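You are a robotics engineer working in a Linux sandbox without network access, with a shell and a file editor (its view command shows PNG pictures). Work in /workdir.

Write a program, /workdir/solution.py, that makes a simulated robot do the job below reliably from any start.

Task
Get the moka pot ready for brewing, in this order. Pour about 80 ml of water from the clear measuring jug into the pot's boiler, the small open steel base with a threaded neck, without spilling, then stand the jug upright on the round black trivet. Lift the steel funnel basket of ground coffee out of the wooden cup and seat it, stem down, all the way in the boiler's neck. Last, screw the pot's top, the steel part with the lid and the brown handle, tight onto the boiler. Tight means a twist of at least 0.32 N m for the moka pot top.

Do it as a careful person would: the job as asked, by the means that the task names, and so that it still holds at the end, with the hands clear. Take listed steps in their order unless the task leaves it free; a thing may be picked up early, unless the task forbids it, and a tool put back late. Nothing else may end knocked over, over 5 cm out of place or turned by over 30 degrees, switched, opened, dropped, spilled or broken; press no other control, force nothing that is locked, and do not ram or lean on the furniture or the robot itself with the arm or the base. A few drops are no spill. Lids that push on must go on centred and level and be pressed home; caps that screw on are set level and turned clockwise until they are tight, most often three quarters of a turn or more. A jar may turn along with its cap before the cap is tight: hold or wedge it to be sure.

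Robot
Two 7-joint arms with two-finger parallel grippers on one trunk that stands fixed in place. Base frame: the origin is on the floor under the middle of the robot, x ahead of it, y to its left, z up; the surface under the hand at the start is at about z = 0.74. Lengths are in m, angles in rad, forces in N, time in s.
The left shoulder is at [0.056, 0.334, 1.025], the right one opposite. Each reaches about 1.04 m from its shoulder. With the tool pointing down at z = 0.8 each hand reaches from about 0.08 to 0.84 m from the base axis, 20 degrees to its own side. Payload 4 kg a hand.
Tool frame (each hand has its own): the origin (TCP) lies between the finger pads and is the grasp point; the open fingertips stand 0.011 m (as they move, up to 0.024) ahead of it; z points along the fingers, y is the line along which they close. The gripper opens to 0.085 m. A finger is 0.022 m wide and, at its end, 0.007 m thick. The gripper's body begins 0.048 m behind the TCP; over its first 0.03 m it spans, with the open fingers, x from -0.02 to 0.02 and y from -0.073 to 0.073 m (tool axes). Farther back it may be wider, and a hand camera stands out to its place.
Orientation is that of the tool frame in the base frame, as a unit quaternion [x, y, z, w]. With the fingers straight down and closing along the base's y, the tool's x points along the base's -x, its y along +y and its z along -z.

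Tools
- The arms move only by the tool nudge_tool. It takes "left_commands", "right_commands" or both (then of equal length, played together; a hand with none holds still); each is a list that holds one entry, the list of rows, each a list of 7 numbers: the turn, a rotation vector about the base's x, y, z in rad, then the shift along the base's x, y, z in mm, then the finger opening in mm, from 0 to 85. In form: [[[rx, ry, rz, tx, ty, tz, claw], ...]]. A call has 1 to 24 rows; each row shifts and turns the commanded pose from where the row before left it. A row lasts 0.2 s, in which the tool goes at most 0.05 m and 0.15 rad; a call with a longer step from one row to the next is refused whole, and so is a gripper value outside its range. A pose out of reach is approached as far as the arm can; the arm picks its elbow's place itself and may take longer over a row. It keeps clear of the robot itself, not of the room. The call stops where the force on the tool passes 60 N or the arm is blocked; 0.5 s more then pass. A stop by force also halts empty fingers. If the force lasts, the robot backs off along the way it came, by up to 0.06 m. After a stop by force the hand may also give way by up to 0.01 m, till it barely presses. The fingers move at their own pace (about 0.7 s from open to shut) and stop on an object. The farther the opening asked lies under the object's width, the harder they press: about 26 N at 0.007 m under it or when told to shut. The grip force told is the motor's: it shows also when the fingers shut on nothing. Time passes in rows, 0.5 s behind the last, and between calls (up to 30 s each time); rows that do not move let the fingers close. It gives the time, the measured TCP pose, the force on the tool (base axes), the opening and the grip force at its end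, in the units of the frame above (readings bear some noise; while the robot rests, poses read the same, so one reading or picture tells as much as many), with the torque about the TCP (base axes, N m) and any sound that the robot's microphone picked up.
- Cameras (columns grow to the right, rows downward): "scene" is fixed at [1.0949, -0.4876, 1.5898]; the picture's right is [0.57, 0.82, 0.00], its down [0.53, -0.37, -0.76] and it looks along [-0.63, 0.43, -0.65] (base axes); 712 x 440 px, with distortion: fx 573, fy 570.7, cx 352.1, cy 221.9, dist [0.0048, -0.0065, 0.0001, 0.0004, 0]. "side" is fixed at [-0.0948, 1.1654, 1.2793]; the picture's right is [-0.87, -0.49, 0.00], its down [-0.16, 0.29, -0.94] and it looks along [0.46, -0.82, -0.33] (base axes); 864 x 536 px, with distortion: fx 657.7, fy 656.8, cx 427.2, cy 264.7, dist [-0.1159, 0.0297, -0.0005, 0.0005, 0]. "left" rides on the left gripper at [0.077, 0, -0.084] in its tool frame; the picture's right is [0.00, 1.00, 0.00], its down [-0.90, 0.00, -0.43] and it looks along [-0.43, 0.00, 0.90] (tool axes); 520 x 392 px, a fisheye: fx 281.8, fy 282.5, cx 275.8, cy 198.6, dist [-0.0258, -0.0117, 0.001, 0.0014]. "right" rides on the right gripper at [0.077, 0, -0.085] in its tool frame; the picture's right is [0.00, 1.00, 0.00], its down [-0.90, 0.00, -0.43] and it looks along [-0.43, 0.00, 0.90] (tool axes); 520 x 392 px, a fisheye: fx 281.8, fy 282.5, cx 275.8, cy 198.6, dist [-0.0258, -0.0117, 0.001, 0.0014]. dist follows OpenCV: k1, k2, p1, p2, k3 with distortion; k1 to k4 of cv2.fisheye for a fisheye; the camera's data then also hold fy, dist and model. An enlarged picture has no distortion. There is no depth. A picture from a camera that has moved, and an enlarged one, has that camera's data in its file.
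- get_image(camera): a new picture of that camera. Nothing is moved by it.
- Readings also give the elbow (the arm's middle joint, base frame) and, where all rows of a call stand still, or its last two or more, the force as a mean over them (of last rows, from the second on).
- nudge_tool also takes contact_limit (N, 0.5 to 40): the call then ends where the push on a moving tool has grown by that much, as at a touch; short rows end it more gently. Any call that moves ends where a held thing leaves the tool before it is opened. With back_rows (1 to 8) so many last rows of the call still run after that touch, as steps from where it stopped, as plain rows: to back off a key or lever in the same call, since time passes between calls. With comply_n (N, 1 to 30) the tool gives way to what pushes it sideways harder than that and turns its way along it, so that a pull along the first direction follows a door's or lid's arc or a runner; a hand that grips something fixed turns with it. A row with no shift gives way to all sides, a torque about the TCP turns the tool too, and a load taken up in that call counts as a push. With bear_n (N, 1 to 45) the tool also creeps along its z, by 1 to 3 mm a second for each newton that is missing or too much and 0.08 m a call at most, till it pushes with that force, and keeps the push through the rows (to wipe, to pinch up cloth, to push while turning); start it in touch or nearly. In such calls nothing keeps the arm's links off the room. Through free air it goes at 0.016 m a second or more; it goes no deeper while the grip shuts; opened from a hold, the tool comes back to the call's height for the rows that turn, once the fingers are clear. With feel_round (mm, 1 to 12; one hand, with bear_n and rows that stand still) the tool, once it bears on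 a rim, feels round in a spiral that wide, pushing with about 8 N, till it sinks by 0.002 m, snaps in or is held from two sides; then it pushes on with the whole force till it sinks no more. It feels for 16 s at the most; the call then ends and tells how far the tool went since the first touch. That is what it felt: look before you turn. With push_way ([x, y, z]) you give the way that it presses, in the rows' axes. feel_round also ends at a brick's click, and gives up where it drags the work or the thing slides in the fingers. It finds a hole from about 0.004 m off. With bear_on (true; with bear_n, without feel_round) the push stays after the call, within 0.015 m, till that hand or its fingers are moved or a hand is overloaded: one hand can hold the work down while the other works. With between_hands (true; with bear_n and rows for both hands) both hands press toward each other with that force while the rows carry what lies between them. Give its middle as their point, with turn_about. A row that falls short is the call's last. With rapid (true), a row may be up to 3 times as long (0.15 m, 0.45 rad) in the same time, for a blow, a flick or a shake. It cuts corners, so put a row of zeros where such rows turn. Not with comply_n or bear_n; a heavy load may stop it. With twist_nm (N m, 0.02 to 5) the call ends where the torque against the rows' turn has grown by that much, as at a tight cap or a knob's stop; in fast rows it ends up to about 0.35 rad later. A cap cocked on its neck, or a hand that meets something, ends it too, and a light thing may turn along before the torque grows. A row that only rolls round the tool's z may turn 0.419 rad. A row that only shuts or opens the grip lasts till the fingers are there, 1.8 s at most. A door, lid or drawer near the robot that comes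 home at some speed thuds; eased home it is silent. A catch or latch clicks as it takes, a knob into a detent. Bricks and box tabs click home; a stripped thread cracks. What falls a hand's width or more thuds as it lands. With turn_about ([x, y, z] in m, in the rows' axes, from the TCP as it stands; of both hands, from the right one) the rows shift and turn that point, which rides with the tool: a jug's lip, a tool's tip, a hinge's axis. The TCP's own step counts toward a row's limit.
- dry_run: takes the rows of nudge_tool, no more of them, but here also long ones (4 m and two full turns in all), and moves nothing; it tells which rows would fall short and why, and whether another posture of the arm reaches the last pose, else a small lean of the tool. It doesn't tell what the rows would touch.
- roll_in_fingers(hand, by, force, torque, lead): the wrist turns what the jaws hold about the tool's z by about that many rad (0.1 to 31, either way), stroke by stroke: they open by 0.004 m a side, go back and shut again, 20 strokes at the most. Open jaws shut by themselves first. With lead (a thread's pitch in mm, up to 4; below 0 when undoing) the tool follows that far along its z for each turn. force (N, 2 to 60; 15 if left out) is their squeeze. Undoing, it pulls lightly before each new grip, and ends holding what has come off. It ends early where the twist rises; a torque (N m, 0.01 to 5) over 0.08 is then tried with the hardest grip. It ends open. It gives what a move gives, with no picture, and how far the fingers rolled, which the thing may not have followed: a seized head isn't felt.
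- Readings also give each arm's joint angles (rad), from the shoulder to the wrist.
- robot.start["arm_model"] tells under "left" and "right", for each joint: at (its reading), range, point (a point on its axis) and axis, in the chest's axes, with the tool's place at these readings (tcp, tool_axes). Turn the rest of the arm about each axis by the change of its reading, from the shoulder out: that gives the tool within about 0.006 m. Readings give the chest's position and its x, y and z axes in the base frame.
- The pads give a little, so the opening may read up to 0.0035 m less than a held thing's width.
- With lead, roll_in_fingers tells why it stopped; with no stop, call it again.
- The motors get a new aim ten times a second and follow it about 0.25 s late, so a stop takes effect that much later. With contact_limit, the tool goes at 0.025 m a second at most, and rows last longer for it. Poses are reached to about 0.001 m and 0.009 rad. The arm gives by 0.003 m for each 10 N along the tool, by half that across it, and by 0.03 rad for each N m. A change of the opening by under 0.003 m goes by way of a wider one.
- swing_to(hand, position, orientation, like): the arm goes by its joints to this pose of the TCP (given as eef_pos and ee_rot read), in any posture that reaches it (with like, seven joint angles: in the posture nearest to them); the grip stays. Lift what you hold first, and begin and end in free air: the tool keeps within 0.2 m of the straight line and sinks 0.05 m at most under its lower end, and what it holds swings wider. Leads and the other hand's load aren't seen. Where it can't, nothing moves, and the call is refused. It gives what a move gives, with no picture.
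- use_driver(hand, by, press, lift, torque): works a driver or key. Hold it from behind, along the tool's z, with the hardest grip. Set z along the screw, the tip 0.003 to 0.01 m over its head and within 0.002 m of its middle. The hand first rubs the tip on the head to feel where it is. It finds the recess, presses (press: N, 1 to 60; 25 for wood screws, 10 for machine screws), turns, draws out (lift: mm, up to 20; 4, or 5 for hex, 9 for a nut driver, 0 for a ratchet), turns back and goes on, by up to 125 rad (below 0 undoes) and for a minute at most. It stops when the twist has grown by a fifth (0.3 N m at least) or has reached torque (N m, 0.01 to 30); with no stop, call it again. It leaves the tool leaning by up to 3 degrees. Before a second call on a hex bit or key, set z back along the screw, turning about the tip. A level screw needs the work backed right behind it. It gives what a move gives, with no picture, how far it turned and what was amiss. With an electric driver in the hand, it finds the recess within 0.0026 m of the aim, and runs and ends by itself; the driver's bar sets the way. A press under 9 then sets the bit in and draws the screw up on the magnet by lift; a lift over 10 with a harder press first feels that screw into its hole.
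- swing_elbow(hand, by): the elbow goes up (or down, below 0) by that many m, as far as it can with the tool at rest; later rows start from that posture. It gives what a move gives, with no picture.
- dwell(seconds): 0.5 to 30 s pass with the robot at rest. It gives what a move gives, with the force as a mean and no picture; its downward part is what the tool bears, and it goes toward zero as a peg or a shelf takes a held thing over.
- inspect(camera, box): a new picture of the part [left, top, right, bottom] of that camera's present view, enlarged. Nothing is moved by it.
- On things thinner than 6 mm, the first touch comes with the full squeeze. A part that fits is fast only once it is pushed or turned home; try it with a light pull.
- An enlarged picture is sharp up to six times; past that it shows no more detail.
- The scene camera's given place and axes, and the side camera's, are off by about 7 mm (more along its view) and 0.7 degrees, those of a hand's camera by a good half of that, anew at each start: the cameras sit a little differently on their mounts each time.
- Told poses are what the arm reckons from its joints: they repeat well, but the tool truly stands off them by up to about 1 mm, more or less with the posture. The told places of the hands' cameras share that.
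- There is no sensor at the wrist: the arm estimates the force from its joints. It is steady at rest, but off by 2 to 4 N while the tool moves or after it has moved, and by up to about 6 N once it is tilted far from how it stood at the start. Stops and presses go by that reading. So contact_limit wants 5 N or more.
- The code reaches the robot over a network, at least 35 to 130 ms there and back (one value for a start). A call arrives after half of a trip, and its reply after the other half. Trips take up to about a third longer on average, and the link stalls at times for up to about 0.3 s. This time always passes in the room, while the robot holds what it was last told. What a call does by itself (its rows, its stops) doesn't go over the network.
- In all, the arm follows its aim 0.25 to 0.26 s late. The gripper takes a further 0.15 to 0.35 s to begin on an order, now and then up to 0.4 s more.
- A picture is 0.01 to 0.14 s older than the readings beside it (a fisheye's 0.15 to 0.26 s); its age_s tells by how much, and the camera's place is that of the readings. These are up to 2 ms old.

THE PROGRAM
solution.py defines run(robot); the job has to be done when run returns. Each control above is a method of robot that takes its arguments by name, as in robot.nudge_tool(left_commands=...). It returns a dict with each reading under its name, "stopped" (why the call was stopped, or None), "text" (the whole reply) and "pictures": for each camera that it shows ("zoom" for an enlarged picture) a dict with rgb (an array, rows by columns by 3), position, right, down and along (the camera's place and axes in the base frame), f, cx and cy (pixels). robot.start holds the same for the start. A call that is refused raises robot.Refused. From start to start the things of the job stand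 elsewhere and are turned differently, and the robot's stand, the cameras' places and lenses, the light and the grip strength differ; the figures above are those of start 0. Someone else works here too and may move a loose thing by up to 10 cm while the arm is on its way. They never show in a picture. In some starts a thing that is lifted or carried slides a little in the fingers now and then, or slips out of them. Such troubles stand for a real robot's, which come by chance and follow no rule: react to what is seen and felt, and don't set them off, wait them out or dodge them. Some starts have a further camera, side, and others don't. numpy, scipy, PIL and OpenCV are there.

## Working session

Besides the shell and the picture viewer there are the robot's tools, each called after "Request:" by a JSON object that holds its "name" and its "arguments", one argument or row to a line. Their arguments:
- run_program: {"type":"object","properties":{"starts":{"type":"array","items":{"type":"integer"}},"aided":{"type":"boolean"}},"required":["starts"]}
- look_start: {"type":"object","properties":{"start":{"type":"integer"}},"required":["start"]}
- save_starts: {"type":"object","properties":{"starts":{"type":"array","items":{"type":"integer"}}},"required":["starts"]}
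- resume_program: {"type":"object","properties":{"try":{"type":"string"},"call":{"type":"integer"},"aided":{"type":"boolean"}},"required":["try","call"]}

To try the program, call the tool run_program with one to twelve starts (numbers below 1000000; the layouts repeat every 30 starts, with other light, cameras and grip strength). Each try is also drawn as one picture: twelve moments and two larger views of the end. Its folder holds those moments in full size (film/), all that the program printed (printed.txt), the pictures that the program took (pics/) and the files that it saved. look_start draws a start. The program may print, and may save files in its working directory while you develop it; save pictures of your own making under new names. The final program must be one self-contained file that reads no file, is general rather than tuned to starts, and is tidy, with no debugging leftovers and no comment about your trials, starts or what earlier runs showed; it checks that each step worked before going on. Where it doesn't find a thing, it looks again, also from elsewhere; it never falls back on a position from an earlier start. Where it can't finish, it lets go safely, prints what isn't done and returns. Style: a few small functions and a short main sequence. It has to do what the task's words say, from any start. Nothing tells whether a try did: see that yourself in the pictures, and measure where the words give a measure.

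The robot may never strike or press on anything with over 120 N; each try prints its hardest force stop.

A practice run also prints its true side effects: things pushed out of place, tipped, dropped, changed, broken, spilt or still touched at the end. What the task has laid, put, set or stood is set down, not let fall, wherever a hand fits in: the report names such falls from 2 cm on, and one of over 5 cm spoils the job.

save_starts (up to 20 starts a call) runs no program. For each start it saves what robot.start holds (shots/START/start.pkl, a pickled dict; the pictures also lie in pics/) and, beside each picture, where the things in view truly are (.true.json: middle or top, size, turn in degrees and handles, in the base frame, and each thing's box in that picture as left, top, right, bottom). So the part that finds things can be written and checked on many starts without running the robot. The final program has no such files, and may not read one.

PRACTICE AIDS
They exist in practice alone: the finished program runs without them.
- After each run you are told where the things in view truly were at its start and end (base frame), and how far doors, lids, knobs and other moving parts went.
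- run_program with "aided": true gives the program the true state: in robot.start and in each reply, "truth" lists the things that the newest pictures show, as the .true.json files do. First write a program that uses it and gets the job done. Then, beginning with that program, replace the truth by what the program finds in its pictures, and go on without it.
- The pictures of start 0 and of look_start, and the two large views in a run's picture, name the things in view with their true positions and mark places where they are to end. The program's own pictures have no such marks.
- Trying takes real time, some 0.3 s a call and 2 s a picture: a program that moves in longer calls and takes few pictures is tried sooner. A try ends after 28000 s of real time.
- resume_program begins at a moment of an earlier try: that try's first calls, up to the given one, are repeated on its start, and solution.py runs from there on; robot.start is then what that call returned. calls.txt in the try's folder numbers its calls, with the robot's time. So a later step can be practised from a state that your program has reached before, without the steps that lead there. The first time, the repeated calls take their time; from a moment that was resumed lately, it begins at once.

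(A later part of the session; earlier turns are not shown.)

```bash
cd /workdir; for s in 329 320; do echo == $s; sed -n '/The boiler holds/,$p' runs/057_start$s/log.txt | grep -v spent | cut -c1-230 | head -42; done; grep "jug in hand" runs/057_start32{9,0}/log.txt | cut -c22-200
```

```text
== 329
[132] PRINT The boiler holds about 81 ml of water.
[132] ==== step True clock 218.0 wall 765
[134] fly l [] [0.36 0.6  1.18] strain 0.77 [ 1.   0.1  0.   1.4  0.4  1.6 -1.3] [ 1.   0.1 -0.1  1.4  0.4  1.6 -1.4] t 223.7
[136] carry r [0.972 0.12 ] [0.382 0.441 0.983] strain 0.67 [ 1.1  1.   0.   1.5  0.2 -1.  -0.5] [ 0.9  1.1 -0.3  1.5  0.3 -1.  -0.3] t 228.9
[137] confirm l trivet True [0.86] err [2.1 0.2 0. ] 0 [0.529 0.509]
[139] carry r [0.983 0.   ] [0.498 0.526 0.987] strain 0.72 [ 1.1  1.2  0.   0.9 -0.1 -0.6 -0.3] [ 1.   1.3 -0.2  0.9 -0.1 -0.7 -0.1] t 233.0
[143]   ! STOPPED right nudge_tool stopped in row 17 (right hand): the arm was blocked
[143] PRINT Setback: the jug does not come to stand None
[146] fly l [] [0.36 0.6  1.18] strain 0.77 [ 1.   0.1  0.   1.4  0.4  1.6 -1.3] [ 1.   0.1 -0.1  1.4  0.4  1.6 -1.4] t 252.4
[149] carry r [ 0.991 -0.12 ] [0.203 0.097 0.973] strain 0.78 [ 0.5  0.9  0.   2.2  1.6 -1.6 -0.4] [ 0.3  0.9 -0.2  2.2  1.6 -1.4 -0.4] t 261.0
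[151] carry r [0.975 0.12 ] [0.385 0.445 0.984] strain 0.66 [ 1.1  1.   0.   1.5  0.2 -1.  -0.5] [ 0.9  1.1 -0.4  1.5  0.3 -0.9 -0.2] t 266.5
[152] confirm l trivet True [0.85] err [ 2.1 -0.4  0. ] 0 [0.529 0.509]
[154] carry r [0.984 0.   ] [0.498 0.525 0.987] strain 0.71 [ 1.1  1.2  0.   0.9 -0.1 -0.6 -0.3] [ 1.   1.3 -0.3  1.  -0.1 -0.7 -0.1] t 269.4
[158] PRINT Setback: the jug does not come to stand None
[161] fly l [] [0.36 0.6  1.18] strain 0.77 [ 1.   0.1  0.   1.4  0.4  1.6 -1.3] [ 1.   0.1 -0.1  1.4  0.4  1.6 -1.4] t 288.3
[165] carry r [ 0.984 -0.12 ] [0.203 0.097 0.973] strain 0.78 [ 0.5  0.9  0.   2.2  1.6 -1.6 -0.4] [ 0.3  1.  -0.3  2.2  1.6 -1.4 -0.4] t 297.7
[167] carry r [0.973 0.12 ] [0.386 0.445 0.983] strain 0.66 [ 1.1  1.   0.   1.5  0.2 -1.  -0.5] [ 0.8  1.1 -0.4  1.5  0.3 -0.9 -0.2] t 303.1
[168] confirm l trivet True [0.86] err [ 2.1 -0.1  0. ] 0 [0.529 0.509]
[170] carry r [0.984 0.   ] [0.498 0.525 0.987] strain 0.71 [ 1.1  1.2  0.   0.9 -0.1 -0.6 -0.3] [ 1.   1.3 -0.3  1.  -0.1 -0.7 -0. ] t 306.8
[174] PRINT Setback: the jug does not come to stand None
[177] fly l [] [0.36 0.6  1.18] strain 0.77 [ 1.   0.1  0.   1.4  0.4  1.6 -1.3] [ 1.   0.1 -0.1  1.4  0.4  1.6 -1.4] t 325.1
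[181] carry r [ 0.966 -0.12 ] [0.203 0.097 0.973] strain 0.78 [ 0.5  0.9  0.   2.2  1.6 -1.6 -0.4] [ 0.2  1.  -0.3  2.2  1.6 -1.3 -0.4] t 334.1
[184] carry r [0.973 0.12 ] [0.385 0.445 0.983] strain 0.66 [ 1.1  1.   0.   1.5  0.2 -1.  -0.5] [ 1.   1.  -0.2  1.5  0.3 -1.  -0.4] t 341.5
[185] confirm l trivet True [0.86] err [2.3 0.2 0. ] 0 [0.529 0.509]
[187] carry r [0.983 0.   ] [0.498 0.526 0.987] strain 0.72 [ 1.1  1.2  0.   0.9 -0.1 -0.6 -0.3] [ 1.1  1.2 -0.1  1.  -0.1 -0.7 -0.2] t 344.4
[191]   ! STOPPED right nudge_tool stopped in row 17 (right hand): the arm was blocked
[191] PRINT Setback: the jug does not come to stand None
[194] fly l [] [0.36 0.6  1.18] strain 0.77 [ 1.   0.1  0.   1.4  0.4  1.6 -1.3] [ 1.   0.1 -0.1  1.4  0.4  1.6 -1.4] t 363.9
[197] carry r [ 0.988 -0.12 ] [0.203 0.097 0.973] strain 0.78 [ 0.5  0.9  0.   2.2  1.6 -1.6 -0.4] [ 0.4  0.9 -0.1  2.2  1.6 -1.5 -0.4] t 372.1
[199] carry r [0.974 0.12 ] [0.385 0.445 0.984] strain 0.66 [ 1.1  1.   0.   1.5  0.2 -1.  -0.5] [ 0.9  1.1 -0.3  1.5  0.3 -1.  -0.3] t 377.4
[200] confirm l trivet True [0.86] err [2.  0.7 0. ] 0 [0.529 0.51 ]
[202] carry r [0.983 0.   ] [0.498 0.526 0.987] strain 0.72 [ 1.1  1.2  0.   0.9 -0.1 -0.6 -0.3] [ 1.1  1.2 -0.2  1.  -0.1 -0.7 -0.2] t 380.2
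[206]   ! STOPPED right nudge_tool stopped in row 17 (right hand): the arm was blocked
[206] PRINT Setback: the jug does not come to stand None
[209] fly l [] [0.36 0.6  1.18] strain 0.77 [ 1.   0.1  0.   1.4  0.4  1.6 -1.3] [ 1.   0.1 -0.1  1.4  0.4  1.6 -1.4] t 399.6
[213] carry r [ 0.982 -0.12 ] [0.203 0.097 0.973] strain 0.78 [ 0.5  0.9  0.   2.2  1.6 -1.6 -0.4] [ 0.4  0.9 -0.2  2.2  1.6 -1.5 -0.4] t 409.6
[215] carry r [0.973 0.12 ] [0.385 0.446 0.983] strain 0.66 [ 1.1  1.   0.   1.5  0.2 -1.  -0.5] [ 0.9  1.1 -0.3  1.5  0.3 -1.  -0.3] t 414.8
[216] confirm l trivet True [0.85] err [ 1.5 -1.3  0. ] 0 [0.529 0.508]
[218] carry r [0.983 0.   ] [0.497 0.524 0.987] strain 0.71 [ 1.1  1.2  0.   0.9 -0.1 -0.6 -0.3] [ 1.   1.2 -0.2  1.  -0.1 -0.7 -0.1] t 417.8
[222] PRINT Setback: the jug does not come to stand None
[225] fly l [] [0.36 0.6  1.18] strain 0.77 [ 1.   0.1  0.   1.4  0.4  1.6 -1.3] [ 1.   0.1 -0.1  1.4  0.4  1.6 -1.4] t 435.7
[229] carry r [ 0.973 -0.12 ] [0.203 0.097 0.973] strain 0.78 [ 0.5  0.9  0.   2.2  1.6 -1.6 -0.4] [ 0.4  0.9 -0.1  2.2  1.6 -1.5 -0.4] t 444.6
== 320
[143] PRINT The boiler holds about 75 ml of water.
[143] ==== step True clock 222.2 wall 803
[145] fly l [] [0.36 0.6  1.18] strain 0.77 [ 1.   0.1  0.   1.4  0.4  1.6 -1.3] [ 1.   0.1 -0.   1.4  0.4  1.6 -1.4] t 227.7
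[146] PRINT Setback: the right hand does not get where it should (the way is out of reach) None
[149] fly l [] [0.36 0.6  1.18] strain 0.77 [ 1.   0.1  0.   1.4  0.4  1.6 -1.3] [ 1.   0.1 -0.   1.4  0.4  1.6 -1.4] t 230.8
[150] PRINT Setback: the right hand does not get where it should (the way is out of reach) None
[153] fly l [] [0.36 0.6  1.18] strain 0.77 [ 1.   0.1  0.   1.4  0.4  1.6 -1.3] [ 1.   0.1 -0.   1.4  0.4  1.6 -1.4] t 233.9
[155] PRINT Setback: the right hand does not get where it should (out of reach) None
[158] fly l [] [0.36 0.6  1.18] strain 0.77 [ 1.   0.1  0.   1.4  0.4  1.6 -1.3] [ 1.   0.1 -0.   1.4  0.4  1.6 -1.4] t 241.7
[159] PRINT Setback: the right hand does not get where it should (the way is out of reach) None
[162] fly l [] [0.36 0.6  1.18] strain 0.77 [ 1.   0.1  0.   1.4  0.4  1.6 -1.3] [ 1.   0.1 -0.   1.4  0.4  1.6 -1.4] t 244.9
[163] PRINT Setback: the right hand does not get where it should (the way is out of reach) None
[166] fly l [] [0.36 0.6  1.18] strain 0.77 [ 1.   0.1  0.   1.4  0.4  1.6 -1.3] [ 1.   0.1 -0.   1.4  0.4  1.6 -1.4] t 248.1
[168] PRINT Setback: the right hand does not get where it should (out of reach) None
[171] fly l [] [0.36 0.6  1.18] strain 0.77 [ 1.   0.1  0.   1.4  0.4  1.6 -1.3] [ 1.   0.1 -0.   1.4  0.4  1.6 -1.4] t 253.9
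[172] PRINT Setback: the right hand does not get where it should (the way is out of reach) None
[175] fly l [] [0.36 0.6  1.18] strain 0.77 [ 1.   0.1  0.   1.4  0.4  1.6 -1.3] [ 1.   0.1 -0.   1.4  0.4  1.6 -1.4] t 257.3
[177] PRINT Setback: the right hand does not get where it should (out of reach) None
[177] ==== step False clock 260.2 wall 865
[180] fly l [] [0.36 0.6  1.18] strain 0.77 [ 1.   0.1  0.   1.4  0.4  1.6 -1.3] [ 1.   0.1 -0.   1.4  0.4  1.6 -1.4] t 262.9
[183] carry r [0.967 0.   ] [0.295 0.242 0.967] strain 0.72 [ 0.7  1.   0.   1.9  1.1 -1.5 -0.6] [ 3.1 -1.7  1.7  2.  -1.7  0.1  3. ] t 267.5
[186]   ! STOPPED right nudge_tool stopped in row 22 (right hand): touch
[189] MOVED measuring jug [0.334, 0.258, 0.815] -158.0 [0.317, 0.196, 0.868] -151.0 35
[190] MOVED measuring jug [0.317, 0.196, 0.868] -151.0 [0.316, 0.197, 1.077] -151.0 35
[190] SWING REFUSED
[192] MOVED measuring jug [0.316, 0.197, 1.077] -151.0 [0.445, -0.353, 0.788] -26.0 86
[192]   > ['heard: thud']
[194] fly r [] [ 0.36 -0.6   1.18] strain 0.77 [-1.   0.1  0.   1.4 -0.4  1.6  1.3] [ 1.2 -0.2  2.1  1.4 -0.2  1.5  1.2] t 294.4
[194] PRINT Not done: standing the jug on the trivet, seating the funnel in the boiler, screwing the top on
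.txt:[86] jug in hand NEW 1 0.69 w 0.01 turn [-1.2  1.7 -0. ] [-0.  -2.7 -4.3] tilt 50.4 true 51 lip err [-4.3  0.5 -1.8] used [-4.3  0.5 -1.8]
.txt:[89] jug in hand same 1 0.74 w 0.01 turn [-1.7  2.4 -0. ] [-0.  -3.4 -3.7] tilt 53.7 true 53 lip err [-3.9 -2.6 -4.7] used [-3.3 -1.8 -3.4]
.txt:[92] jug in hand same 1 0.6 w 0.01 turn [-2.4  3.7 -0. ] [ 0.1 -3.8 -1.5] tilt 57.9 true 56 lip err [-4.9 -3.3 -6. ] used [-3.4 -2.  -3.2]
.txt:[95] jug in hand same 1 0.55 w 0.01 turn [-2.3  3.5 -0. ] [ 0.1 -3.8 -1.4] tilt 59.3 true 57 lip err [-5.2 -2.7 -6.5] used [-4.1 -1.7 -4.2]
.txt:[98] jug in hand same 1 0.55 w 0.01 turn [-2.9  3.5 -0. ] [ 0.1 -4.  -1.4] tilt 60.5 true 59 lip err [-4.7 -3.1 -5. ] used [-3.5 -2.  -2.7]
.txt:[101] jug in hand same 1 0.39 w 0.01 turn [ 0.5  2.1 -0.1] [ 0.1 -2.6 -1.3] tilt 60.8 true 60 lip err [-2.7 -1.8 -2.9] used [-4.9 -1.8 -3.7]
.txt:[104] jug in hand same 1 0.34 w 0.01 turn [-0.6  2.2 -0.1] [ 0.1 -1.9 -0.8] tilt 62.1 true 61 lip err [-3.6 -0.3 -3.3] used [-5.  -1.6 -3.9]
.txt:[117] jug in hand same 1 0.4 w 0.01 turn [-2.9  4.4 -0. ] [ 0.1 -3.6  1.4] tilt 65.8 true 63 lip err [-6.2 -2.3 -5.1] used [-5.1 -1.6 -2.6]
.txt:[124] jug in hand same 1 0.33 w 0.01 turn [-2.3  3.8 -0. ] [ 0.1 -3.   1.2] tilt 66.3 true 64 lip err [-4.3 -3.2 -4.3] used [-4.  -3.5 -2.9]
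.txt:[93] jug in hand NEW 1 0.61 w 0.0096 turn [-3.7  3.4 -0.2] [-0.  -5.5 -0.6] tilt 51.6 true 50 lip err [-5.1 -3.7 -6.1] used [-5.1 -3.7 -6.1]
.txt:[96] jug in hand same 1 0.61 w 0.0096 turn [-3.3  3.5 -0.2] [ 0. -6.  0.] tilt 53.0 true 51 lip err [-3.8 -5.6 -6.1] used [-4.4 -4.8 -6.1]
.txt:[99] jug in hand NEW 1 0.46 w 0.0096 turn [-1.   2.6 -0.3] [ 0.2 -2.5  2.7] tilt 55.4 true 54 lip err [-0.7 -3.9 -2.9] used [-0.7 -3.9 -2.9]
.txt:[103] jug in hand NEW 1 0.4 w 0.0096 turn [ 2.3  2.5 -0.3] [0.4 1.3 7.2] tilt 56.9 true 56 lip err [1.1 1.7 1.5] used [1.1 1.7 1.5]
.txt:[107] jug in hand same 1 0.4 w 0.0096 turn [ 2.4  2.4 -0.4] [0.4 1.  7. ] tilt 58.3 true 58 lip err [0.1 6.6 2. ] used [-0.2  6.9  1.8]
.txt:[110] jug in hand same 1 0.38 w 0.0096 turn [ 0.9  2.5 -0.3] [ 0.3 -0.3  4.4] tilt 59.6 true 59 lip err [-2.6  4.8 -0.4] used [-0.9  6.4  0.9]
.txt:[113] jug in hand same 1 0.33 w 0.0096 turn [ 1.9  2.2 -0.3] [0.3 0.6 5.2] tilt 60.9 true 60 lip err [-1.6  5.6 -0.6] used [-1.   6.5 -0.4]
.txt:[116] jug in hand same 1 0.42 w 0.0096 turn [ 1.3  2.3 -0.3] [0.3 0.3 5. ] tilt 62.7 true 62 lip err [-2.2  5.7 -0.1] used [-1.1  6.7  0.5]
.txt:[131] jug in hand NEW 1 0.44 w 0.0096 turn [-0.6  2.2 -0.3] [ 0.2 -1.9  2.2] tilt 63.2 true 63 lip err [-3.2  3.8 -0.3] used [-3.2  3.8 -0.3]
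.txt:[137] jug in hand same 1 0.53 w 0.0096 turn [-0.9  2.6 -0.3] [ 0.2 -2.1  2.7] tilt 64.3 true 63 lip err [-2.9 -0.1 -2. ] used [-2.5  0.  -1.6]
```

```bash
cd /workdir && grep "fly r\|carry r" runs/057_start320/log.txt | sed -n '8,16p' | cut -c1-200; grep -n "^13[89]\|^14[0-4]\|^15[4-9]" runs/057_start329/calls.txt | cut -c1-200; head -3 runs/057_start329/calls.txt; ls runs/057_start329/film runs/057_start320/film
```

```text
[53] fly r [] [ 0.234 -0.094  1.061] strain 0.49 [ 0.8 -0.3  0.   2.1 -0.2  1.   1.1] [ 0.8 -0.3 -0.   2.1 -0.2  1.   1.1] t 108.6
[56] fly r [] [0.44  0.024 0.976] strain 0.61 [ 0.7  0.4  0.   1.6 -0.1  0.9  1.9] [ 0.7  0.4 -0.   1.6 -0.1  0.9  1.9] t 112.8
[59] fly r [] [ 0.378 -0.041  0.998] strain 0.44 [ 0.7  0.2  0.   1.9 -0.   0.8  0.7] [ 0.7  0.2  0.   1.9 -0.   0.8  0.8] t 118.0
[63] fly r [] [ 0.36 -0.6   1.18] strain 0.77 [-1.   0.1  0.   1.4 -0.4  1.6  1.3] [-1.   0.1  0.   1.4 -0.4  1.6  1.4] t 125.2
[64] fly r [] [ 0.371 -0.266  1.036] strain 0.91 [ 0.2  0.1  0.   1.8 -0.   1.3  2.8] [ 0.2  0.1  0.   1.8 -0.   1.3  2.8] t 130.4
[67] fly r [] [ 0.487 -0.291  0.922] strain 0.89 [0.2 0.3 0.  2.  0.1 0.6 2.7] [0.2 0.3 0.  2.  0.1 0.6 2.7] t 134.6
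[77] fly r [] [ 0.339 -0.387  0.977] strain 0.81 [-0.9  0.5  0.   2.   2.5 -1.5 -0.4] [ 1.4 -1.   1.8  2.  -0.   1.2  1.8] t 160.2
[89] carry r [0.968 0.   ] [ 0.238 -0.1    0.969] strain 0.76 [-0.1  0.9  0.   2.3  2.2 -1.5 -0.4] [ 2.7 -0.9  2.9  2.3 -0.8  1.3  2.6] t 185.8
[183] carry r [0.967 0.   ] [0.295 0.242 0.967] strain 0.72 [ 0.7  1.   0.   1.9  1.1 -1.5 -0.6] [ 3.1 -1.7  1.7  2.  -1.7  0.1  3. ] t 267.5
138:138 229.4 s dry_run
139:139 233.0 s nudge_tool
140:140 239.9 s nudge_tool
141:141 242.2 s nudge_tool
142:142 245.0 s nudge_tool
143:143 249.6 s nudge_tool
144:144 250.4 s nudge_tool
154:154 269.4 s nudge_tool
155:155 276.2 s nudge_tool
156:156 278.4 s nudge_tool
157:157 281.5 s nudge_tool
158:158 285.5 s nudge_tool
159:159 286.4 s nudge_tool
1 1.3 s nudge_tool
2 10.1 s swing_to
3 10.2 s get_image
runs/057_start320/film:
00_0s.png
01_30s.png
02_50s.png
03_71s.png
04_93s.png
05_112s.png
06_125s.png
07_157s.png
08_189s.png
09_222s.png
10_259s.png
11_294s.png

runs/057_start329/film:
00_0s.png
01_39s.png
02_63s.png
03_91s.png
04_113s.png
05_147s.png
06_177s.png
07_224s.png
08_281s.png
09_351s.png
10_441s.png
11_547s.png
```

View /workdir/runs/057_start329/film.png

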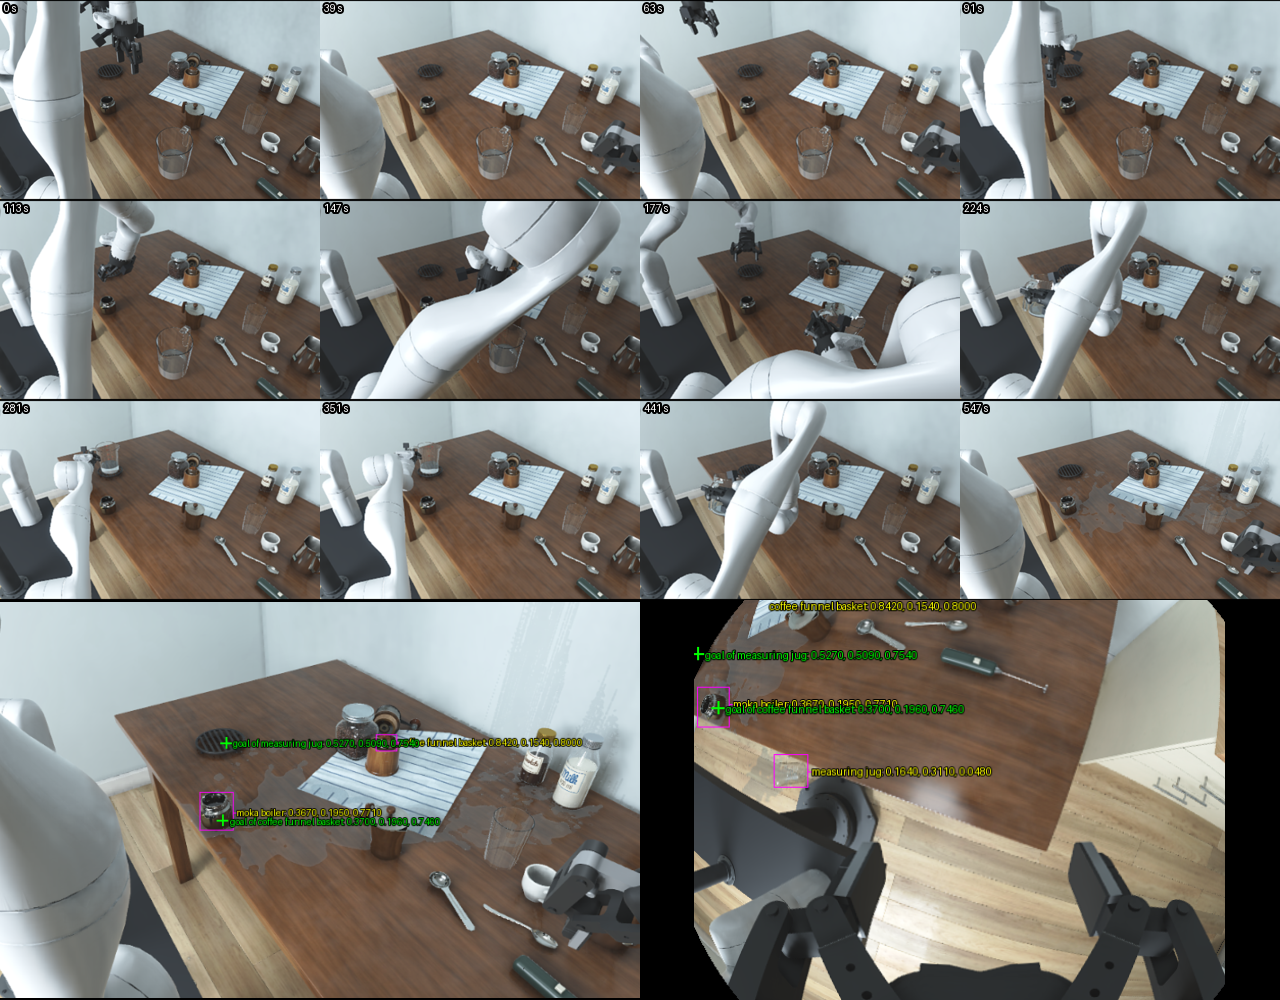

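```bash
cd /workdir; wc -l src/*.py; cat src/a_geometry.py src/c_arm.py
```

```text
   84 src/a_geometry.py
  222 src/b_vision.py
  231 src/c_arm.py
  171 src/d_find.py
  247 src/e_jug.py
  425 src/f_pot.py
   95 src/x_dev.py
 1475 total
import math
from collections import namedtuple
from functools import partial
from itertools import product

import cv2
import numpy as np
from scipy.optimize import least_squares
from scipy.spatial.transform import Rotation

UP = np.array([0.0, 0.0, 1.0])
deg = math.radians
norm = np.linalg.norm


class Setback(Exception):
    """A step did not work out."""


# ---------------------------------------------------------------- geometry

def spin(vector):
    return Rotation.from_rotvec(vector).as_matrix()


def wrap(angle):
    return (angle + math.pi) % math.tau - math.pi


def heading(azimuth):
    return np.array([math.cos(azimuth), math.sin(azimuth), 0.0])


def bearing(vector):
    return math.atan2(vector[1], vector[0])


def at_height(point, z):
    return np.array([point[0], point[1], z])


def nearby(*distances):
    """Level shifts: none, and by each distance in eight ways."""
    return [np.zeros(3)] + [far * heading(way * math.pi / 4) for far in distances for way in range(8)]


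def tipped(azimuth, tilt=0.0):
    """Axes of an upright thing that faces the azimuth and is tipped forward."""
    return spin(UP * azimuth) @ spin([0, tilt, 0])


def pointing(azimuth, lean=0.0):
    """Tool axes: camera side toward the azimuth, fingers leaning that way from straight down."""
    return tipped(azimuth, -lean) @ np.diag([1.0, -1.0, -1.0])


class Pose:
    """A place and axes; `@` carries points or another pose out of its frame."""

    def __init__(self, p=(0, 0, 0), R=np.eye(3)):
        self.p, self.R = np.array(p, float), np.array(R, float)

    def __matmul__(self, other):
        if isinstance(other, Pose):
            return Pose(self @ other.p, self.R @ other.R)
        return np.asarray(other, float) @ self.R.T + self.p

    def __add__(self, shift):
        return Pose(self.p + shift, self.R)

    def tilt(self):
        return math.acos(np.clip(self.R[2, 2], -1, 1))

    def upright(self, place):
        """An upright pose at the place that faces the same way."""
        return Pose(place, tipped(bearing(self.R[:, 0])))

    def inverse(self):
        return Pose(-self.p @ self.R, self.R.T)

    @staticmethod
    def putting(own_point, place, R):
        """The pose with axes R that has its own point at the place."""
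        return Pose(place - R @ np.asarray(own_point, float), R)


# ---------------------------------------------------------------- arms

UPPER_ARM, FOREARM, HAND = 0.421, 0.314, 0.31
INWARD, WRIST_RANGES, WRIST_SPAN = 1.65, (3.05, 2.04, 3.05), (0.26, 0.725)
CRUISE, SWING_FLOOR = 1.02, 0.975
PINCH_WIDTHS = {"handle": (0.016, 0.028), "jug": (0.003, 0.025), "funnel": (0.049, 0.061), "top": (0.076, 0.088)}
BALLS = {                                    # what moves, covered by balls: x, y, z, radius in its own frame
    "hand": [[0, -0.04, 0.005, 0.015], [0, 0.04, 0.005, 0.015], [0, -0.045, -0.04, 0.025], [0, 0.045, -0.04, 0.025],
             [-0.01, 0, -0.1, 0.05], [0.08, 0, -0.1, 0.025], [0, 0, -0.2, 0.05], [0, 0, -0.31, 0.06]],
    "jug": [[0, 0, 0.05, 0.058], [0, 0, 0.11, 0.061], [0.055, 0, 0.135, 0.02], [0.03, 0, 0.016, 0.028],
            [-0.088, 0, 0.05, 0.014], [-0.088, 0, 0.125, 0.014]],
    "funnel": [[0, 0, -0.01, 0.03], [0, 0, -0.05, 0.008]],
    "top": [[0, 0, -0.015, 0.046], [0, 0, -0.068, 0.038], [0.062, 0, -0.03, 0.028]],
}
TRUNK = [[0, 0, 2, 0.06], [0.06, 0.33, 1.2, 0.08], [0.06, -0.33, 1.2, 0.08]]      # x, y, top, radius


class Arm:
    def __init__(self, robot, side):
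        self.robot, self.side = robot, side
        self.sign = 1 if side == "right" else -1
        self.shoulder = np.array([0.056, -0.334 * self.sign, 1.025])
        self.opening, self.mount, self.failed = 85.0, Pose(), []
        self.wrist_flipped = False                   # whether slanting poses are to be taken with the wrist bent back
        self.holding, self.held = None, Pose()       # the name of what it holds, and that thing's pose in the tool
        self.read(robot.start)
        self.lens = View(robot.start["pictures"][side], self.pose)

    def read(self, reply):
        def get(name):
            return np.array(reply[f"{self.side}_{name}"], float)
        self.pose = Pose(get("eef_pos"), Rotation.from_quat(get("ee_rot")).as_matrix())
        self.force, self.torque, self.elbow = get("wrist_force"), get("ft_torque"), get("elbow")
        self.width, self.roll = float(get("grip_width")), self.sign * get("joint angles")[6]

    def call(self, tool, **arguments):
        reply = getattr(self.robot, tool)(**arguments)
        if self.side + "_eef_pos" in reply:
            self.read(reply)
        return reply

    def commands(self, rows):
        return {self.side + "_commands": [[[*map(float, row), self.opening] for row in rows]]}

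    def send(self, rows, **limits):
        """Play rows of turn and shift; returns why they were stopped, or None."""
        for first in range(0, len(rows), 24):
            stopped = self.call("nudge_tool", **self.commands(rows[first:first + 24]), **limits)["stopped"]
            if stopped and "left the tool" in stopped:
                raise Setback(f"the {self.holding or 'work'} has slipped out of the fingers")
            if stopped:
                return stopped

    def move(self, *poses, step=0.04, turn=0.13, **limits):
        """Go through the poses and settle; returns why the move was stopped, or None."""
        return self.send(rows_through([self.pose, *poses], step, turn) + [np.zeros(6)], **limits)

    def go(self, *poses, **pace):
        """A move that has to arrive."""
        stopped = self.move(*poses, **pace)
        if not stopped and apart(self.pose, poses[-1]) > 0.003:
            stopped = self.move(poses[-1], **pace)
        if stopped or apart(self.pose, poses[-1]) > 0.01:
            self.give_up(poses[-1], stopped or "out of reach")

    def give_up(self, goal, why):
        self.failed.append(goal)
        raise Setback(f"the {self.side} hand does not get where it should ({why})")

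    def has_failed(self, goal):
        return any(apart(goal, other) < 0.06 for other in self.failed)

    def route(self, goal, floor, bow=0.0):
        """Poses that cross over toward the goal at the floor height, as far as the reach allows, bowed to the left."""
        def raised(pose):
            higher = [pose + UP * lift for lift in np.arange(floor - pose.p[2], 0, -0.01)]
            return next((high for high in higher if self.strain(high) < max(0.95, self.strain(pose))), pose)
        start, end = raised(self.pose), raised(goal)
        (lean0, twist0), (lean1, twist1) = lean_and_twist(start), lean_and_twist(end)
        upright = max(norm(lean0), norm(lean1)) < deg(35)
        about = upright * (self.plane(end) + self.roll_at(end) - self.plane(start) - self.roll)
        turn, shift = about + wrap(twist1 - twist0 - about), end.p - start.p
        return [Pose(start.p + shift * u + 4 * u * (1 - u) * bow * np.cross(UP, shift),
                     pointing(twist0 + turn * u) @ spin(lean0 + (lean1 - lean0) * u)) for u in np.linspace(0, 1, 13)]

    def fly(self, goal, floor=CRUISE, bow=0.0, **pace):
        """Rise to the floor height, cross over, and come down to the goal."""
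        way = self.route(goal, floor, bow)[::2]
        if not self.holding and min(way[0].p[2], way[-1].p[2]) > SWING_FLOOR and self.swing(way[0], way[-1]):
            return self.go(goal, **pace) if apart(self.pose, goal) > 0.003 else None
        trial = self.commands(rows_through([self.pose, *way, goal], 1, 1))
        if not self.has_failed(goal) and "fall short" in self.call("dry_run", **trial)["text"]:
            self.give_up(goal, "the way is out of reach")
        self.go(*way, goal, **pace)
        sunk = self.shoulder[2] + UPPER_ARM * math.cos(self.posture(goal)[1]) - self.elbow[2]
        if sunk > 0.02:
            self.call("swing_elbow", hand=self.side, by=float(min(sunk, 0.3)))

    def swing(self, start, end):
        """Cross by the joints, which leaves the elbow up; says whether the robot would."""
        if apart(self.pose, start) > 0.003:
            self.move(start)
        like = self.posture(end) * np.resize([self.sign, 1], 7)
        try:
            self.call("swing_to", hand=self.side, position=end.p.tolist(), like=like.tolist(),
                      orientation=Rotation.from_matrix(end.R).as_quat().tolist())
        except self.robot.Refused:
            return False
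        return True

    def rest(self):
        """Go out of the way, to where the camera overlooks this side of the table."""
        self.fly(Pose([0.36, -0.6 * self.sign, 1.18], pointing(deg(20) * self.sign, deg(22))), floor=1.15)

    def grip(self, millimetres):
        self.opening = float(millimetres)
        self.send([np.zeros(6)])

    def shut_on(self, name, pose, middle=(0, 0, 0)):
        """Pinch the thing at the pose, which draws the middle of its pinched part between the fingers."""
        self.grip(0)
        self.holding, self.held = name, self.pose.inverse() @ pose
        self.held.p[1] -= (self.held @ middle)[1]
        self.check_grip()

    def has_grip(self):
        least, most = PINCH_WIDTHS[self.holding]
        return least < self.width < most

    def check_grip(self):
        if not self.has_grip():
            raise Setback(f"the {self.holding} is not in the fingers")

    def let_go(self, opening, *retreat):
        self.grip(opening)
        self.holding = None
        self.move(*retreat, step=0.015)

    def load(self):
        """The pose of the held thing."""
        return self.pose @ self.held

    def placing(self, pose):
        """The tool pose that gives the held thing this pose."""
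        return pose @ self.held.inverse()

    def look(self, target=None, size=None):
        """The hand camera's whole view, or an enlarged one of a ball round the target."""
        if target is None:
            return View(self.call("get_image", camera=self.side)["pictures"][self.side], self.pose, self.mount)
        own, corner = self.pose.inverse() @ target, np.array(self.lens.layers.shape[1::-1]) - 1
        half = np.clip(self.lens.picture["f"] * size / norm(own - EYE), 20, corner.min() / 2)
        middle = np.clip(self.lens.pixels(self.lens.tool @ own), half, corner - half)
        reply = self.call("inspect", camera=self.side, box=[int(edge) for edge in (*middle - half, *middle + half)])
        return View(reply["pictures"]["zoom"], self.pose, self.mount)

    def plane(self, pose):
        return bearing(wrist(pose) - self.shoulder)

    def posture(self, pose):
        """The joint angles, counted as the right arm's are, that give a tool pose with the elbow up."""
        span = wrist(pose) - self.shoulder
        elbow = math.acos(np.clip((span @ span - UPPER_ARM ** 2 - FOREARM ** 2) / (2 * UPPER_ARM * FOREARM), -1, 1))
        shoulder = (math.acos(span[2] / norm(span))
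                    - math.atan2(FOREARM * math.sin(elbow), UPPER_ARM + FOREARM * math.cos(elbow)))
        hand = tipped(bearing(span), shoulder + elbow).T @ pose.R
        rough = wrap(lean_and_twist(pose)[1] - bearing(span))
        if self.wrist_flipped and pose.R[2, 2] > -0.8:
            side, rough = -1, 0
        else:
            side = math.copysign(1, math.cos(bearing(hand[2]) - rough))
        return np.array([bearing(span), shoulder, 0, elbow, -bearing(side * hand[:, 2]),
                         side * math.acos(np.clip(hand[2, 2], -1, 1)), rough + wrap(bearing(side * hand[2]) - rough)])

    def roll_at(self, pose):
        return self.posture(pose)[6]

    def strain(self, pose):
        """How near a tool pose comes to the arm's limits, with the elbow up: 1 is at them."""
        joints, span = self.posture(pose), norm(wrist(pose) - self.shoulder)
        return max(self.sign * joints[0] / INWARD, *np.abs(joints[4:]) / WRIST_RANGES,
                   abs(2 * span - sum(WRIST_SPAN)) / np.ptp(WRIST_SPAN))

    def burden(self, poses, pillars=()):
        """A cost of tool poses for nearing the arm's limits or bringing the hand near the pillars."""
        strain = max(map(self.strain, poses))
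        return (0.2 * strain + (max(0, strain - 0.75) / 0.2) ** 2 + 1.5 * any(map(self.has_failed, poses))
                + crowding(poses, BALLS["hand"], [*pillars, *TRUNK]))


def wrist(pose):
    return pose.p - HAND * pose.R[:, 2]


def apart(one, other):
    """The distance of two poses, a radian counting as 0.2 m."""
    return max(norm(one.p - other.p), 0.2 * Rotation.from_matrix(one.R.T @ other.R).magnitude())


def rows_through(poses, step, turn):
    rows = []
    for last, pose in zip(poses, poses[1:]):
        shift, rotation = pose.p - last.p, Rotation.from_matrix(pose.R @ last.R.T).as_rotvec()
        count = max(1, math.ceil(max(norm(shift) / step, norm(rotation) / turn)))
        rows += [np.r_[rotation, shift * 1000] / count] * count
    return rows


def lean_and_twist(pose):
    """A tool pose as its lean from straight down (a rotation vector in its own axes) and its azimuth."""
    axis = np.cross(-UP, pose.R[:, 2])
    lean = axis / (norm(axis) + 1e-12) * math.atan2(norm(axis), -pose.R[2, 2])
    return lean @ pose.R, bearing(spin(-lean) @ pose.R[:, 0])


def crowding(poses, balls, pillars, total=max):
    """A cost for balls (x, y, z, radius), carried by the poses, that come near pillars (x, y, top, radius)."""
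    if not len(pillars):
        return 0.0
    balls, pillars = np.array(balls), np.array(pillars)
    offsets = np.array([pose @ balls[:, :3] for pose in poses])[:, :, None] - pillars[:, :3]
    beside = np.maximum(norm(offsets[..., :2], axis=-1) - pillars[:, 3], 0)
    gaps = (np.hypot(beside, np.maximum(offsets[..., 2], 0)) - balls[:, 3:]).min(axis=(1, 2))
    return total((np.maximum(0, 0.03 - gaps) / 0.015) ** 2)


def viewpoint(target, distance, R, sight=GAZE):
    """The tool pose with axes R from which the camera has the target along the given line of sight."""
    return Pose.putting(EYE + distance * np.asarray(sight), target, R)
```

```bash
cd /workdir; cat src/e_jug.py
```

```text
# ---------------------------------------------------------------- the jug

LIP, TOE = np.array([0.0725, 0, JUG_HEIGHT]), np.array([0.0525, 0, 0])
# The tool in the jug's frame: level, with a finger through the handle, so that the jug hangs on it if it slides;
# on the way there; and pinching the handle from above, to slide the jug round.
HOOKED = Pose([-0.096, -0.004, 0.106], pointing(deg(90), deg(90)))
UNHOOKED, OVER_JUG = HOOKED + [-0.002, -0.05, 0], Pose([-0.04, -0.12, 0.24], pointing(deg(90), deg(60)))
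FROM_ABOVE = [Pose([-0.089, 0, 0.125], pointing(0, deg(-15))), Pose([-0.089, 0, 0.125], pointing(math.pi, deg(15)))]
CARRY_TILT = deg(25)    # tipped so, the jug pries at the fingers less, yet is far from running over
WANTED_ML, ML_PER_RADIAN, BOILER_FLOOR = 80.0, 1100.0, 0.0045


def rocking(jug):
    """The upright jug, tipped more and more over the front of its foot."""
    return [Pose.putting(TOE, jug @ TOE, jug.R @ tipped(0, tilt)) for tilt in np.linspace(0, CARRY_TILT, 6)]


def hovering(jug):
    """The jug as it is carried, over where it stands."""
    return rocking(jug)[-1] + 0.07 * UP


def pick_burden(bench, jug):
    """The cost of taking the jug, or of leaving it, where it stands so."""
    hover, pillars = hovering(jug), bench.pillars("jug", "trivet")
    return (bench.right.burden([jug @ UNHOOKED, jug @ HOOKED, hover @ HOOKED], pillars)
            + crowding([jug, hover], BALLS["jug"], pillars))


def plan_turn(bench, jug):
    """The tool poses that slide the jug round by its handle till a finger can be put through that."""
    arm, pillars, facing, plans = bench.right, bench.pillars("jug"), bearing(jug.R[:, 0]), []
    goals = [(azimuth, shift) for azimuth in np.radians(np.arange(-60, 50, 10)) for shift in nearby(0.05)]
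    costs = [pick_burden(bench, Pose(jug.p + shift, tipped(azimuth))) + 6 * norm(shift) for azimuth, shift in goals]
    for index in np.argsort(costs)[:12]:
        azimuth, shift = goals[index]
        short = wrap(azimuth - facing)
        for angle in (short, short - math.copysign(math.tau, short)):
            jugs = [Pose(jug.p + shift * min(1, 2 * u), tipped(facing + angle * u)) for u in np.linspace(0, 1, 17)]
            for hold in FROM_ABOVE:
                hand = [pose @ hold for pose in jugs]
                jump = np.abs(np.diff([arm.roll_at(pose) for pose in hand])).max()
                plans.append((costs[index] + arm.burden(hand, pillars) + 0.1 * abs(angle) + 100 * (jump > 1)
                              + crowding(jugs[2:], BALLS["jug"], pillars), hand))
    return min(plans, key=lambda plan: plan[0])[1]


def turn_jug(bench):
    arm = bench.right
    arm.opening = 50.0

    def lookout(jug):
        twist = lean_and_twist(plan_turn(bench, jug)[0])[1]
        return min((viewpoint(jug @ (JUG_HEIGHT * UP), 0.27, pointing(twist, deg(lean))) for lean in (5, 15, 25)),
                   key=arm.strain)
    jug = bench.close_in(arm, "jug", lookout)
    hand = plan_turn(bench, jug)
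    arm.fly(hand[0] + UP * 0.06, floor=0.97)
    arm.go(hand[0], step=0.005, contact_limit=12)
    arm.shut_on("handle", jug)
    arm.move(*hand, step=0.012, turn=0.1)
    bench.places["jug"] = arm.load().upright(at_height(arm.load().p, jug.p[2]))
    arm.let_go(50, arm.pose + UP * 0.07)


def unhook(arm):
    back = arm.pose @ HOOKED.inverse() @ UNHOOKED
    arm.let_go(24, back, back + UP * 0.08)


def take_jug(bench):
    arm = bench.right
    arm.wrist_flipped = True
    if pick_burden(bench, bench.places["jug"]) > 0.7:
        turn_jug(bench)
    arm.opening = 24.0
    jug = bench.close_in(arm, "jug", lambda jug: jug @ OVER_JUG)
    if pick_burden(bench, jug) > 2:
        raise Setback("the jug's handle is out of reach")
    arm.go(jug @ (UNHOOKED + [0, -0.02, 0.06]), jug @ UNHOOKED, step=0.02)
    try:
        arm.go(jug @ (HOOKED + [-0.002, 0, 0]), step=0.005, contact_limit=12)
        arm.shut_on("jug", arm.pose @ HOOKED.inverse(), HOOKED.p)
    except Setback:
        unhook(arm)
        raise
    arm.go(*map(arm.placing, [*rocking(arm.load()), hovering(jug)]), step=0.01, turn=0.05)
    arm.check_grip()


def set_jug_down(bench, jug):
    """Rock the jug upright on the front of its foot, feel that it stands, and draw the finger out of its handle."""
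    arm = bench.right
    bench.bring(arm, arm.placing(hovering(jug)))
    arm.check_grip()
    caught = arm.move(*[arm.placing(pose + UP * 0.005) for pose in rocking(jug)[::-1]],
                      step=0.006, turn=0.045, contact_limit=20)
    if caught or not arm.move(arm.placing(jug + UP * -0.02), step=0.002, contact_limit=10):
        arm.move(arm.pose + UP * 0.03, arm.placing(hovering(jug)), step=0.01, turn=0.05)
        raise Setback("the jug does not come to stand")
    arm.move(arm.pose + UP * 0.002)
    bench.note("jug", jug)
    unhook(arm)


def park_jug(bench, arm):
    """Stand the jug on a free spot of the table near where it is."""
    here = arm.load().upright(at_height(arm.load().p, TABLE))

    def cost(jug):
        return (pick_burden(bench, jug) + crowding([jug], BALLS["jug"], bench.pillars("jug"))
                + 6 * norm(jug.p - here.p) + 100 * max(0, NEAR_EDGE - jug.p[0]))
    set_jug_down(bench, min((here @ Pose(shift, tipped(deg(turn))) for shift in nearby(0.06, 0.12, 0.18, 0.24)
                             for turn in (0, -20, -40)), key=cost))


def pouring(neck, azimuth, tilt):
    """The jug clear of the table, its lip low over the boiler's mouth."""
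    R = tipped(azimuth, tilt)
    height = max(neck[2] + 0.014, TABLE + 0.022 + (R @ (LIP - TOE))[2])
    return Pose.putting(LIP, at_height(neck - 0.007 * heading(azimuth), height), R)


def waiting(neck, azimuth):
    """The jug higher than the boiler and a little short of it, before the pour and after it."""
    return pouring(neck, azimuth, CARRY_TILT) + (0.048 * UP - 0.02 * heading(azimuth))


def plan_pour(bench):
    """Which way the spout is to face, and from where the left hand is to watch the boiler fill."""
    arm, neck, pillars = bench.right, bench.places["boiler"].p, bench.pillars("jug", "boiler", "trivet")

    def pour_cost(azimuth):
        jugs = [waiting(neck, azimuth), *(pouring(neck, azimuth, deg(tilt)) for tilt in (49, 70))]
        return (arm.burden([jug @ HOOKED for jug in jugs], pillars)
                + crowding(jugs, BALLS["jug"], [*pillars, *TRUNK]) + 0.5 * (azimuth - deg(50)) ** 2)
    azimuth = min(np.radians(np.arange(-30, 90, 5)), key=pour_cost)
    watches = [(turn, viewpoint(neck, distance, pointing(azimuth + math.pi + turn, deg(38) + DROOP)))
               for turn in np.radians(np.arange(-70, 81, 10)) for distance in (0.3, 0.38)]
    return azimuth, min(watches, key=lambda watch: bench.left.burden([watch[1]], pillars) + 0.3 * watch[0] ** 2)[1]


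def bring_jug(bench):
    """Carry the jug up to the boiler, the left hand watching; returns the way that the spout faces."""
    left, right = bench.left, bench.right
    for _ in range(4):
        bench.close_in(left, "boiler", lambda neck: plan_pour(bench)[1])
        azimuth = plan_pour(bench)[0]
        bench.bring(right, right.placing(waiting(bench.places["boiler"].p, azimuth)))
        right.check_grip()
        if bench.refind(left, "boiler") < 0.015:
            return azimuth
    raise Setback("the boiler keeps moving")


def watch_jug(arm, watcher):
    """Note how the jug lies in the arm's fingers, as the other hand's camera sees its rim."""
    arm.check_grip()
    jug = arm.load()
    seen, score = fit([watcher.look(jug @ (JUG_HEIGHT * UP), 0.09)], match_rim, jug, [0, 0.008, 0.008, 0.08, 0.08, 0],
                      lever=0.08, pivot=HOOKED.p, drag=(12, 0.3))
    if score < 0.15:
        raise Setback("cannot make out the jug in the hand")
    if norm(seen @ LIP - jug @ LIP) > 0.004:
        arm.held = arm.pose.inverse() @ seen


def millilitres(arm, neck):
    """The water in the boiler, as the arm's camera sees it."""
    view = arm.look(neck, 0.045)
    seen, score = fit([view], match_neck, Pose(neck), [0.004, 0.004, 0, 0, 0, 0], 0.001)
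    if score < 0.3 or norm(seen.p - neck) > 0.005:
        raise Setback("the boiler has moved")
    return max(0.0, water_level(view, seen.p) - BOILER_FLOOR) * math.pi * WATER_RADIUS ** 2 * 1e6


def trickle(bench, azimuth, water):
    """Tip the jug a little further whenever the flow ebbs, and back once the boiler nears the wanted level."""
    left, right, neck = bench.left, bench.right, bench.places["boiler"].p

    def tip(*tilts):
        return right.move(*[right.placing(pouring(neck, azimuth, tilt)) for tilt in tilts], step=0.012, turn=0.05)

    def tip_and_watch(tilt):
        """Returns the tilt that the jug has come to, after making up for a slide in the fingers."""
        if tilt > deg(72) or tip(tilt):
            raise Setback("the pour does not go as it should")
        watch_jug(right, left)
        tilt = min(tilt, right.load().tilt())
        if apart(right.load(), pouring(neck, azimuth, tilt)) > 0.003:
            tip(tilt)
        return tilt
    tilt, rise = deg(49), 0.0
    try:
        tilt = tip_and_watch(tilt)
        while water + 0.5 * np.clip(rise, 0, 12) < WANTED_ML - 4:
            if rise < 3:
                further = np.clip(0.8 * (WANTED_ML - water) / ML_PER_RADIAN, deg(0.5), deg(1.5))
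                tilt = tip_and_watch(max(tilt + further, min(tilt + deg(4), bench.poured_to)))
            else:
                right.call("dwell", seconds=0.5)
            before, water = water, millilitres(left, neck)
            rise = water - before
    finally:
        bench.poured_to = max(bench.poured_to, tilt - deg(2))
        tip(max(tilt - deg(6), deg(49)), deg(49))
        right.move(right.placing(waiting(neck, azimuth)), step=0.015, turn=0.07)


def pour_water(bench):
    if not bench.right.holding:
        take_jug(bench)
    azimuth, neck = bring_jug(bench), bench.places["boiler"].p
    water = millilitres(bench.left, neck)
    if water < WANTED_ML - 9:
        trickle(bench, azimuth, water)
        water = millilitres(bench.left, neck)
    if water < WANTED_ML - 9:
        raise Setback("the boiler holds too little water")
    print(f"The boiler holds about {water:.0f} ml of water{', too much' if water > WANTED_ML + 15 else ''}.")


def plan_stand(bench):
    """How the jug is to stand on the trivet: within the arm's reach, and clear of the work at the boiler."""
    trivet, neck = bench.places["trivet"].p, bench.places["boiler"].p
    jugs = [Pose(trivet + shift * heading(bearing(trivet - neck)), tipped(azimuth))
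            for azimuth in np.radians(np.arange(-80, 80, 5)) for shift in (0, 0.012)]
    return min(jugs, key=lambda jug: pick_burden(bench, jug) + 20 * norm(jug.p - trivet)
               + crowding([jug], BALLS["jug"], [[*neck[:2], 1.0, 0.08]]))


def stand_jug(bench):
    left, right = bench.left, bench.right
    left.rest()
    if not right.holding:
        take_jug(bench)
    if norm(right.load().p - bench.places["trivet"].p) < 0.14:
        bench.bring(right, right.placing(waiting(bench.places["boiler"].p, plan_pour(bench)[0])))
    bench.bring(right, right.placing(hovering(plan_stand(bench))), short=0.13)
    bench.refind(left, "trivet")
    jug = plan_stand(bench)
    set_jug_down(bench, jug)
    right.go(jug @ OVER_JUG)
    if bench.refind(right, "jug") > 0.025:
        raise Setback("the jug does not stand in the middle of the trivet")
```

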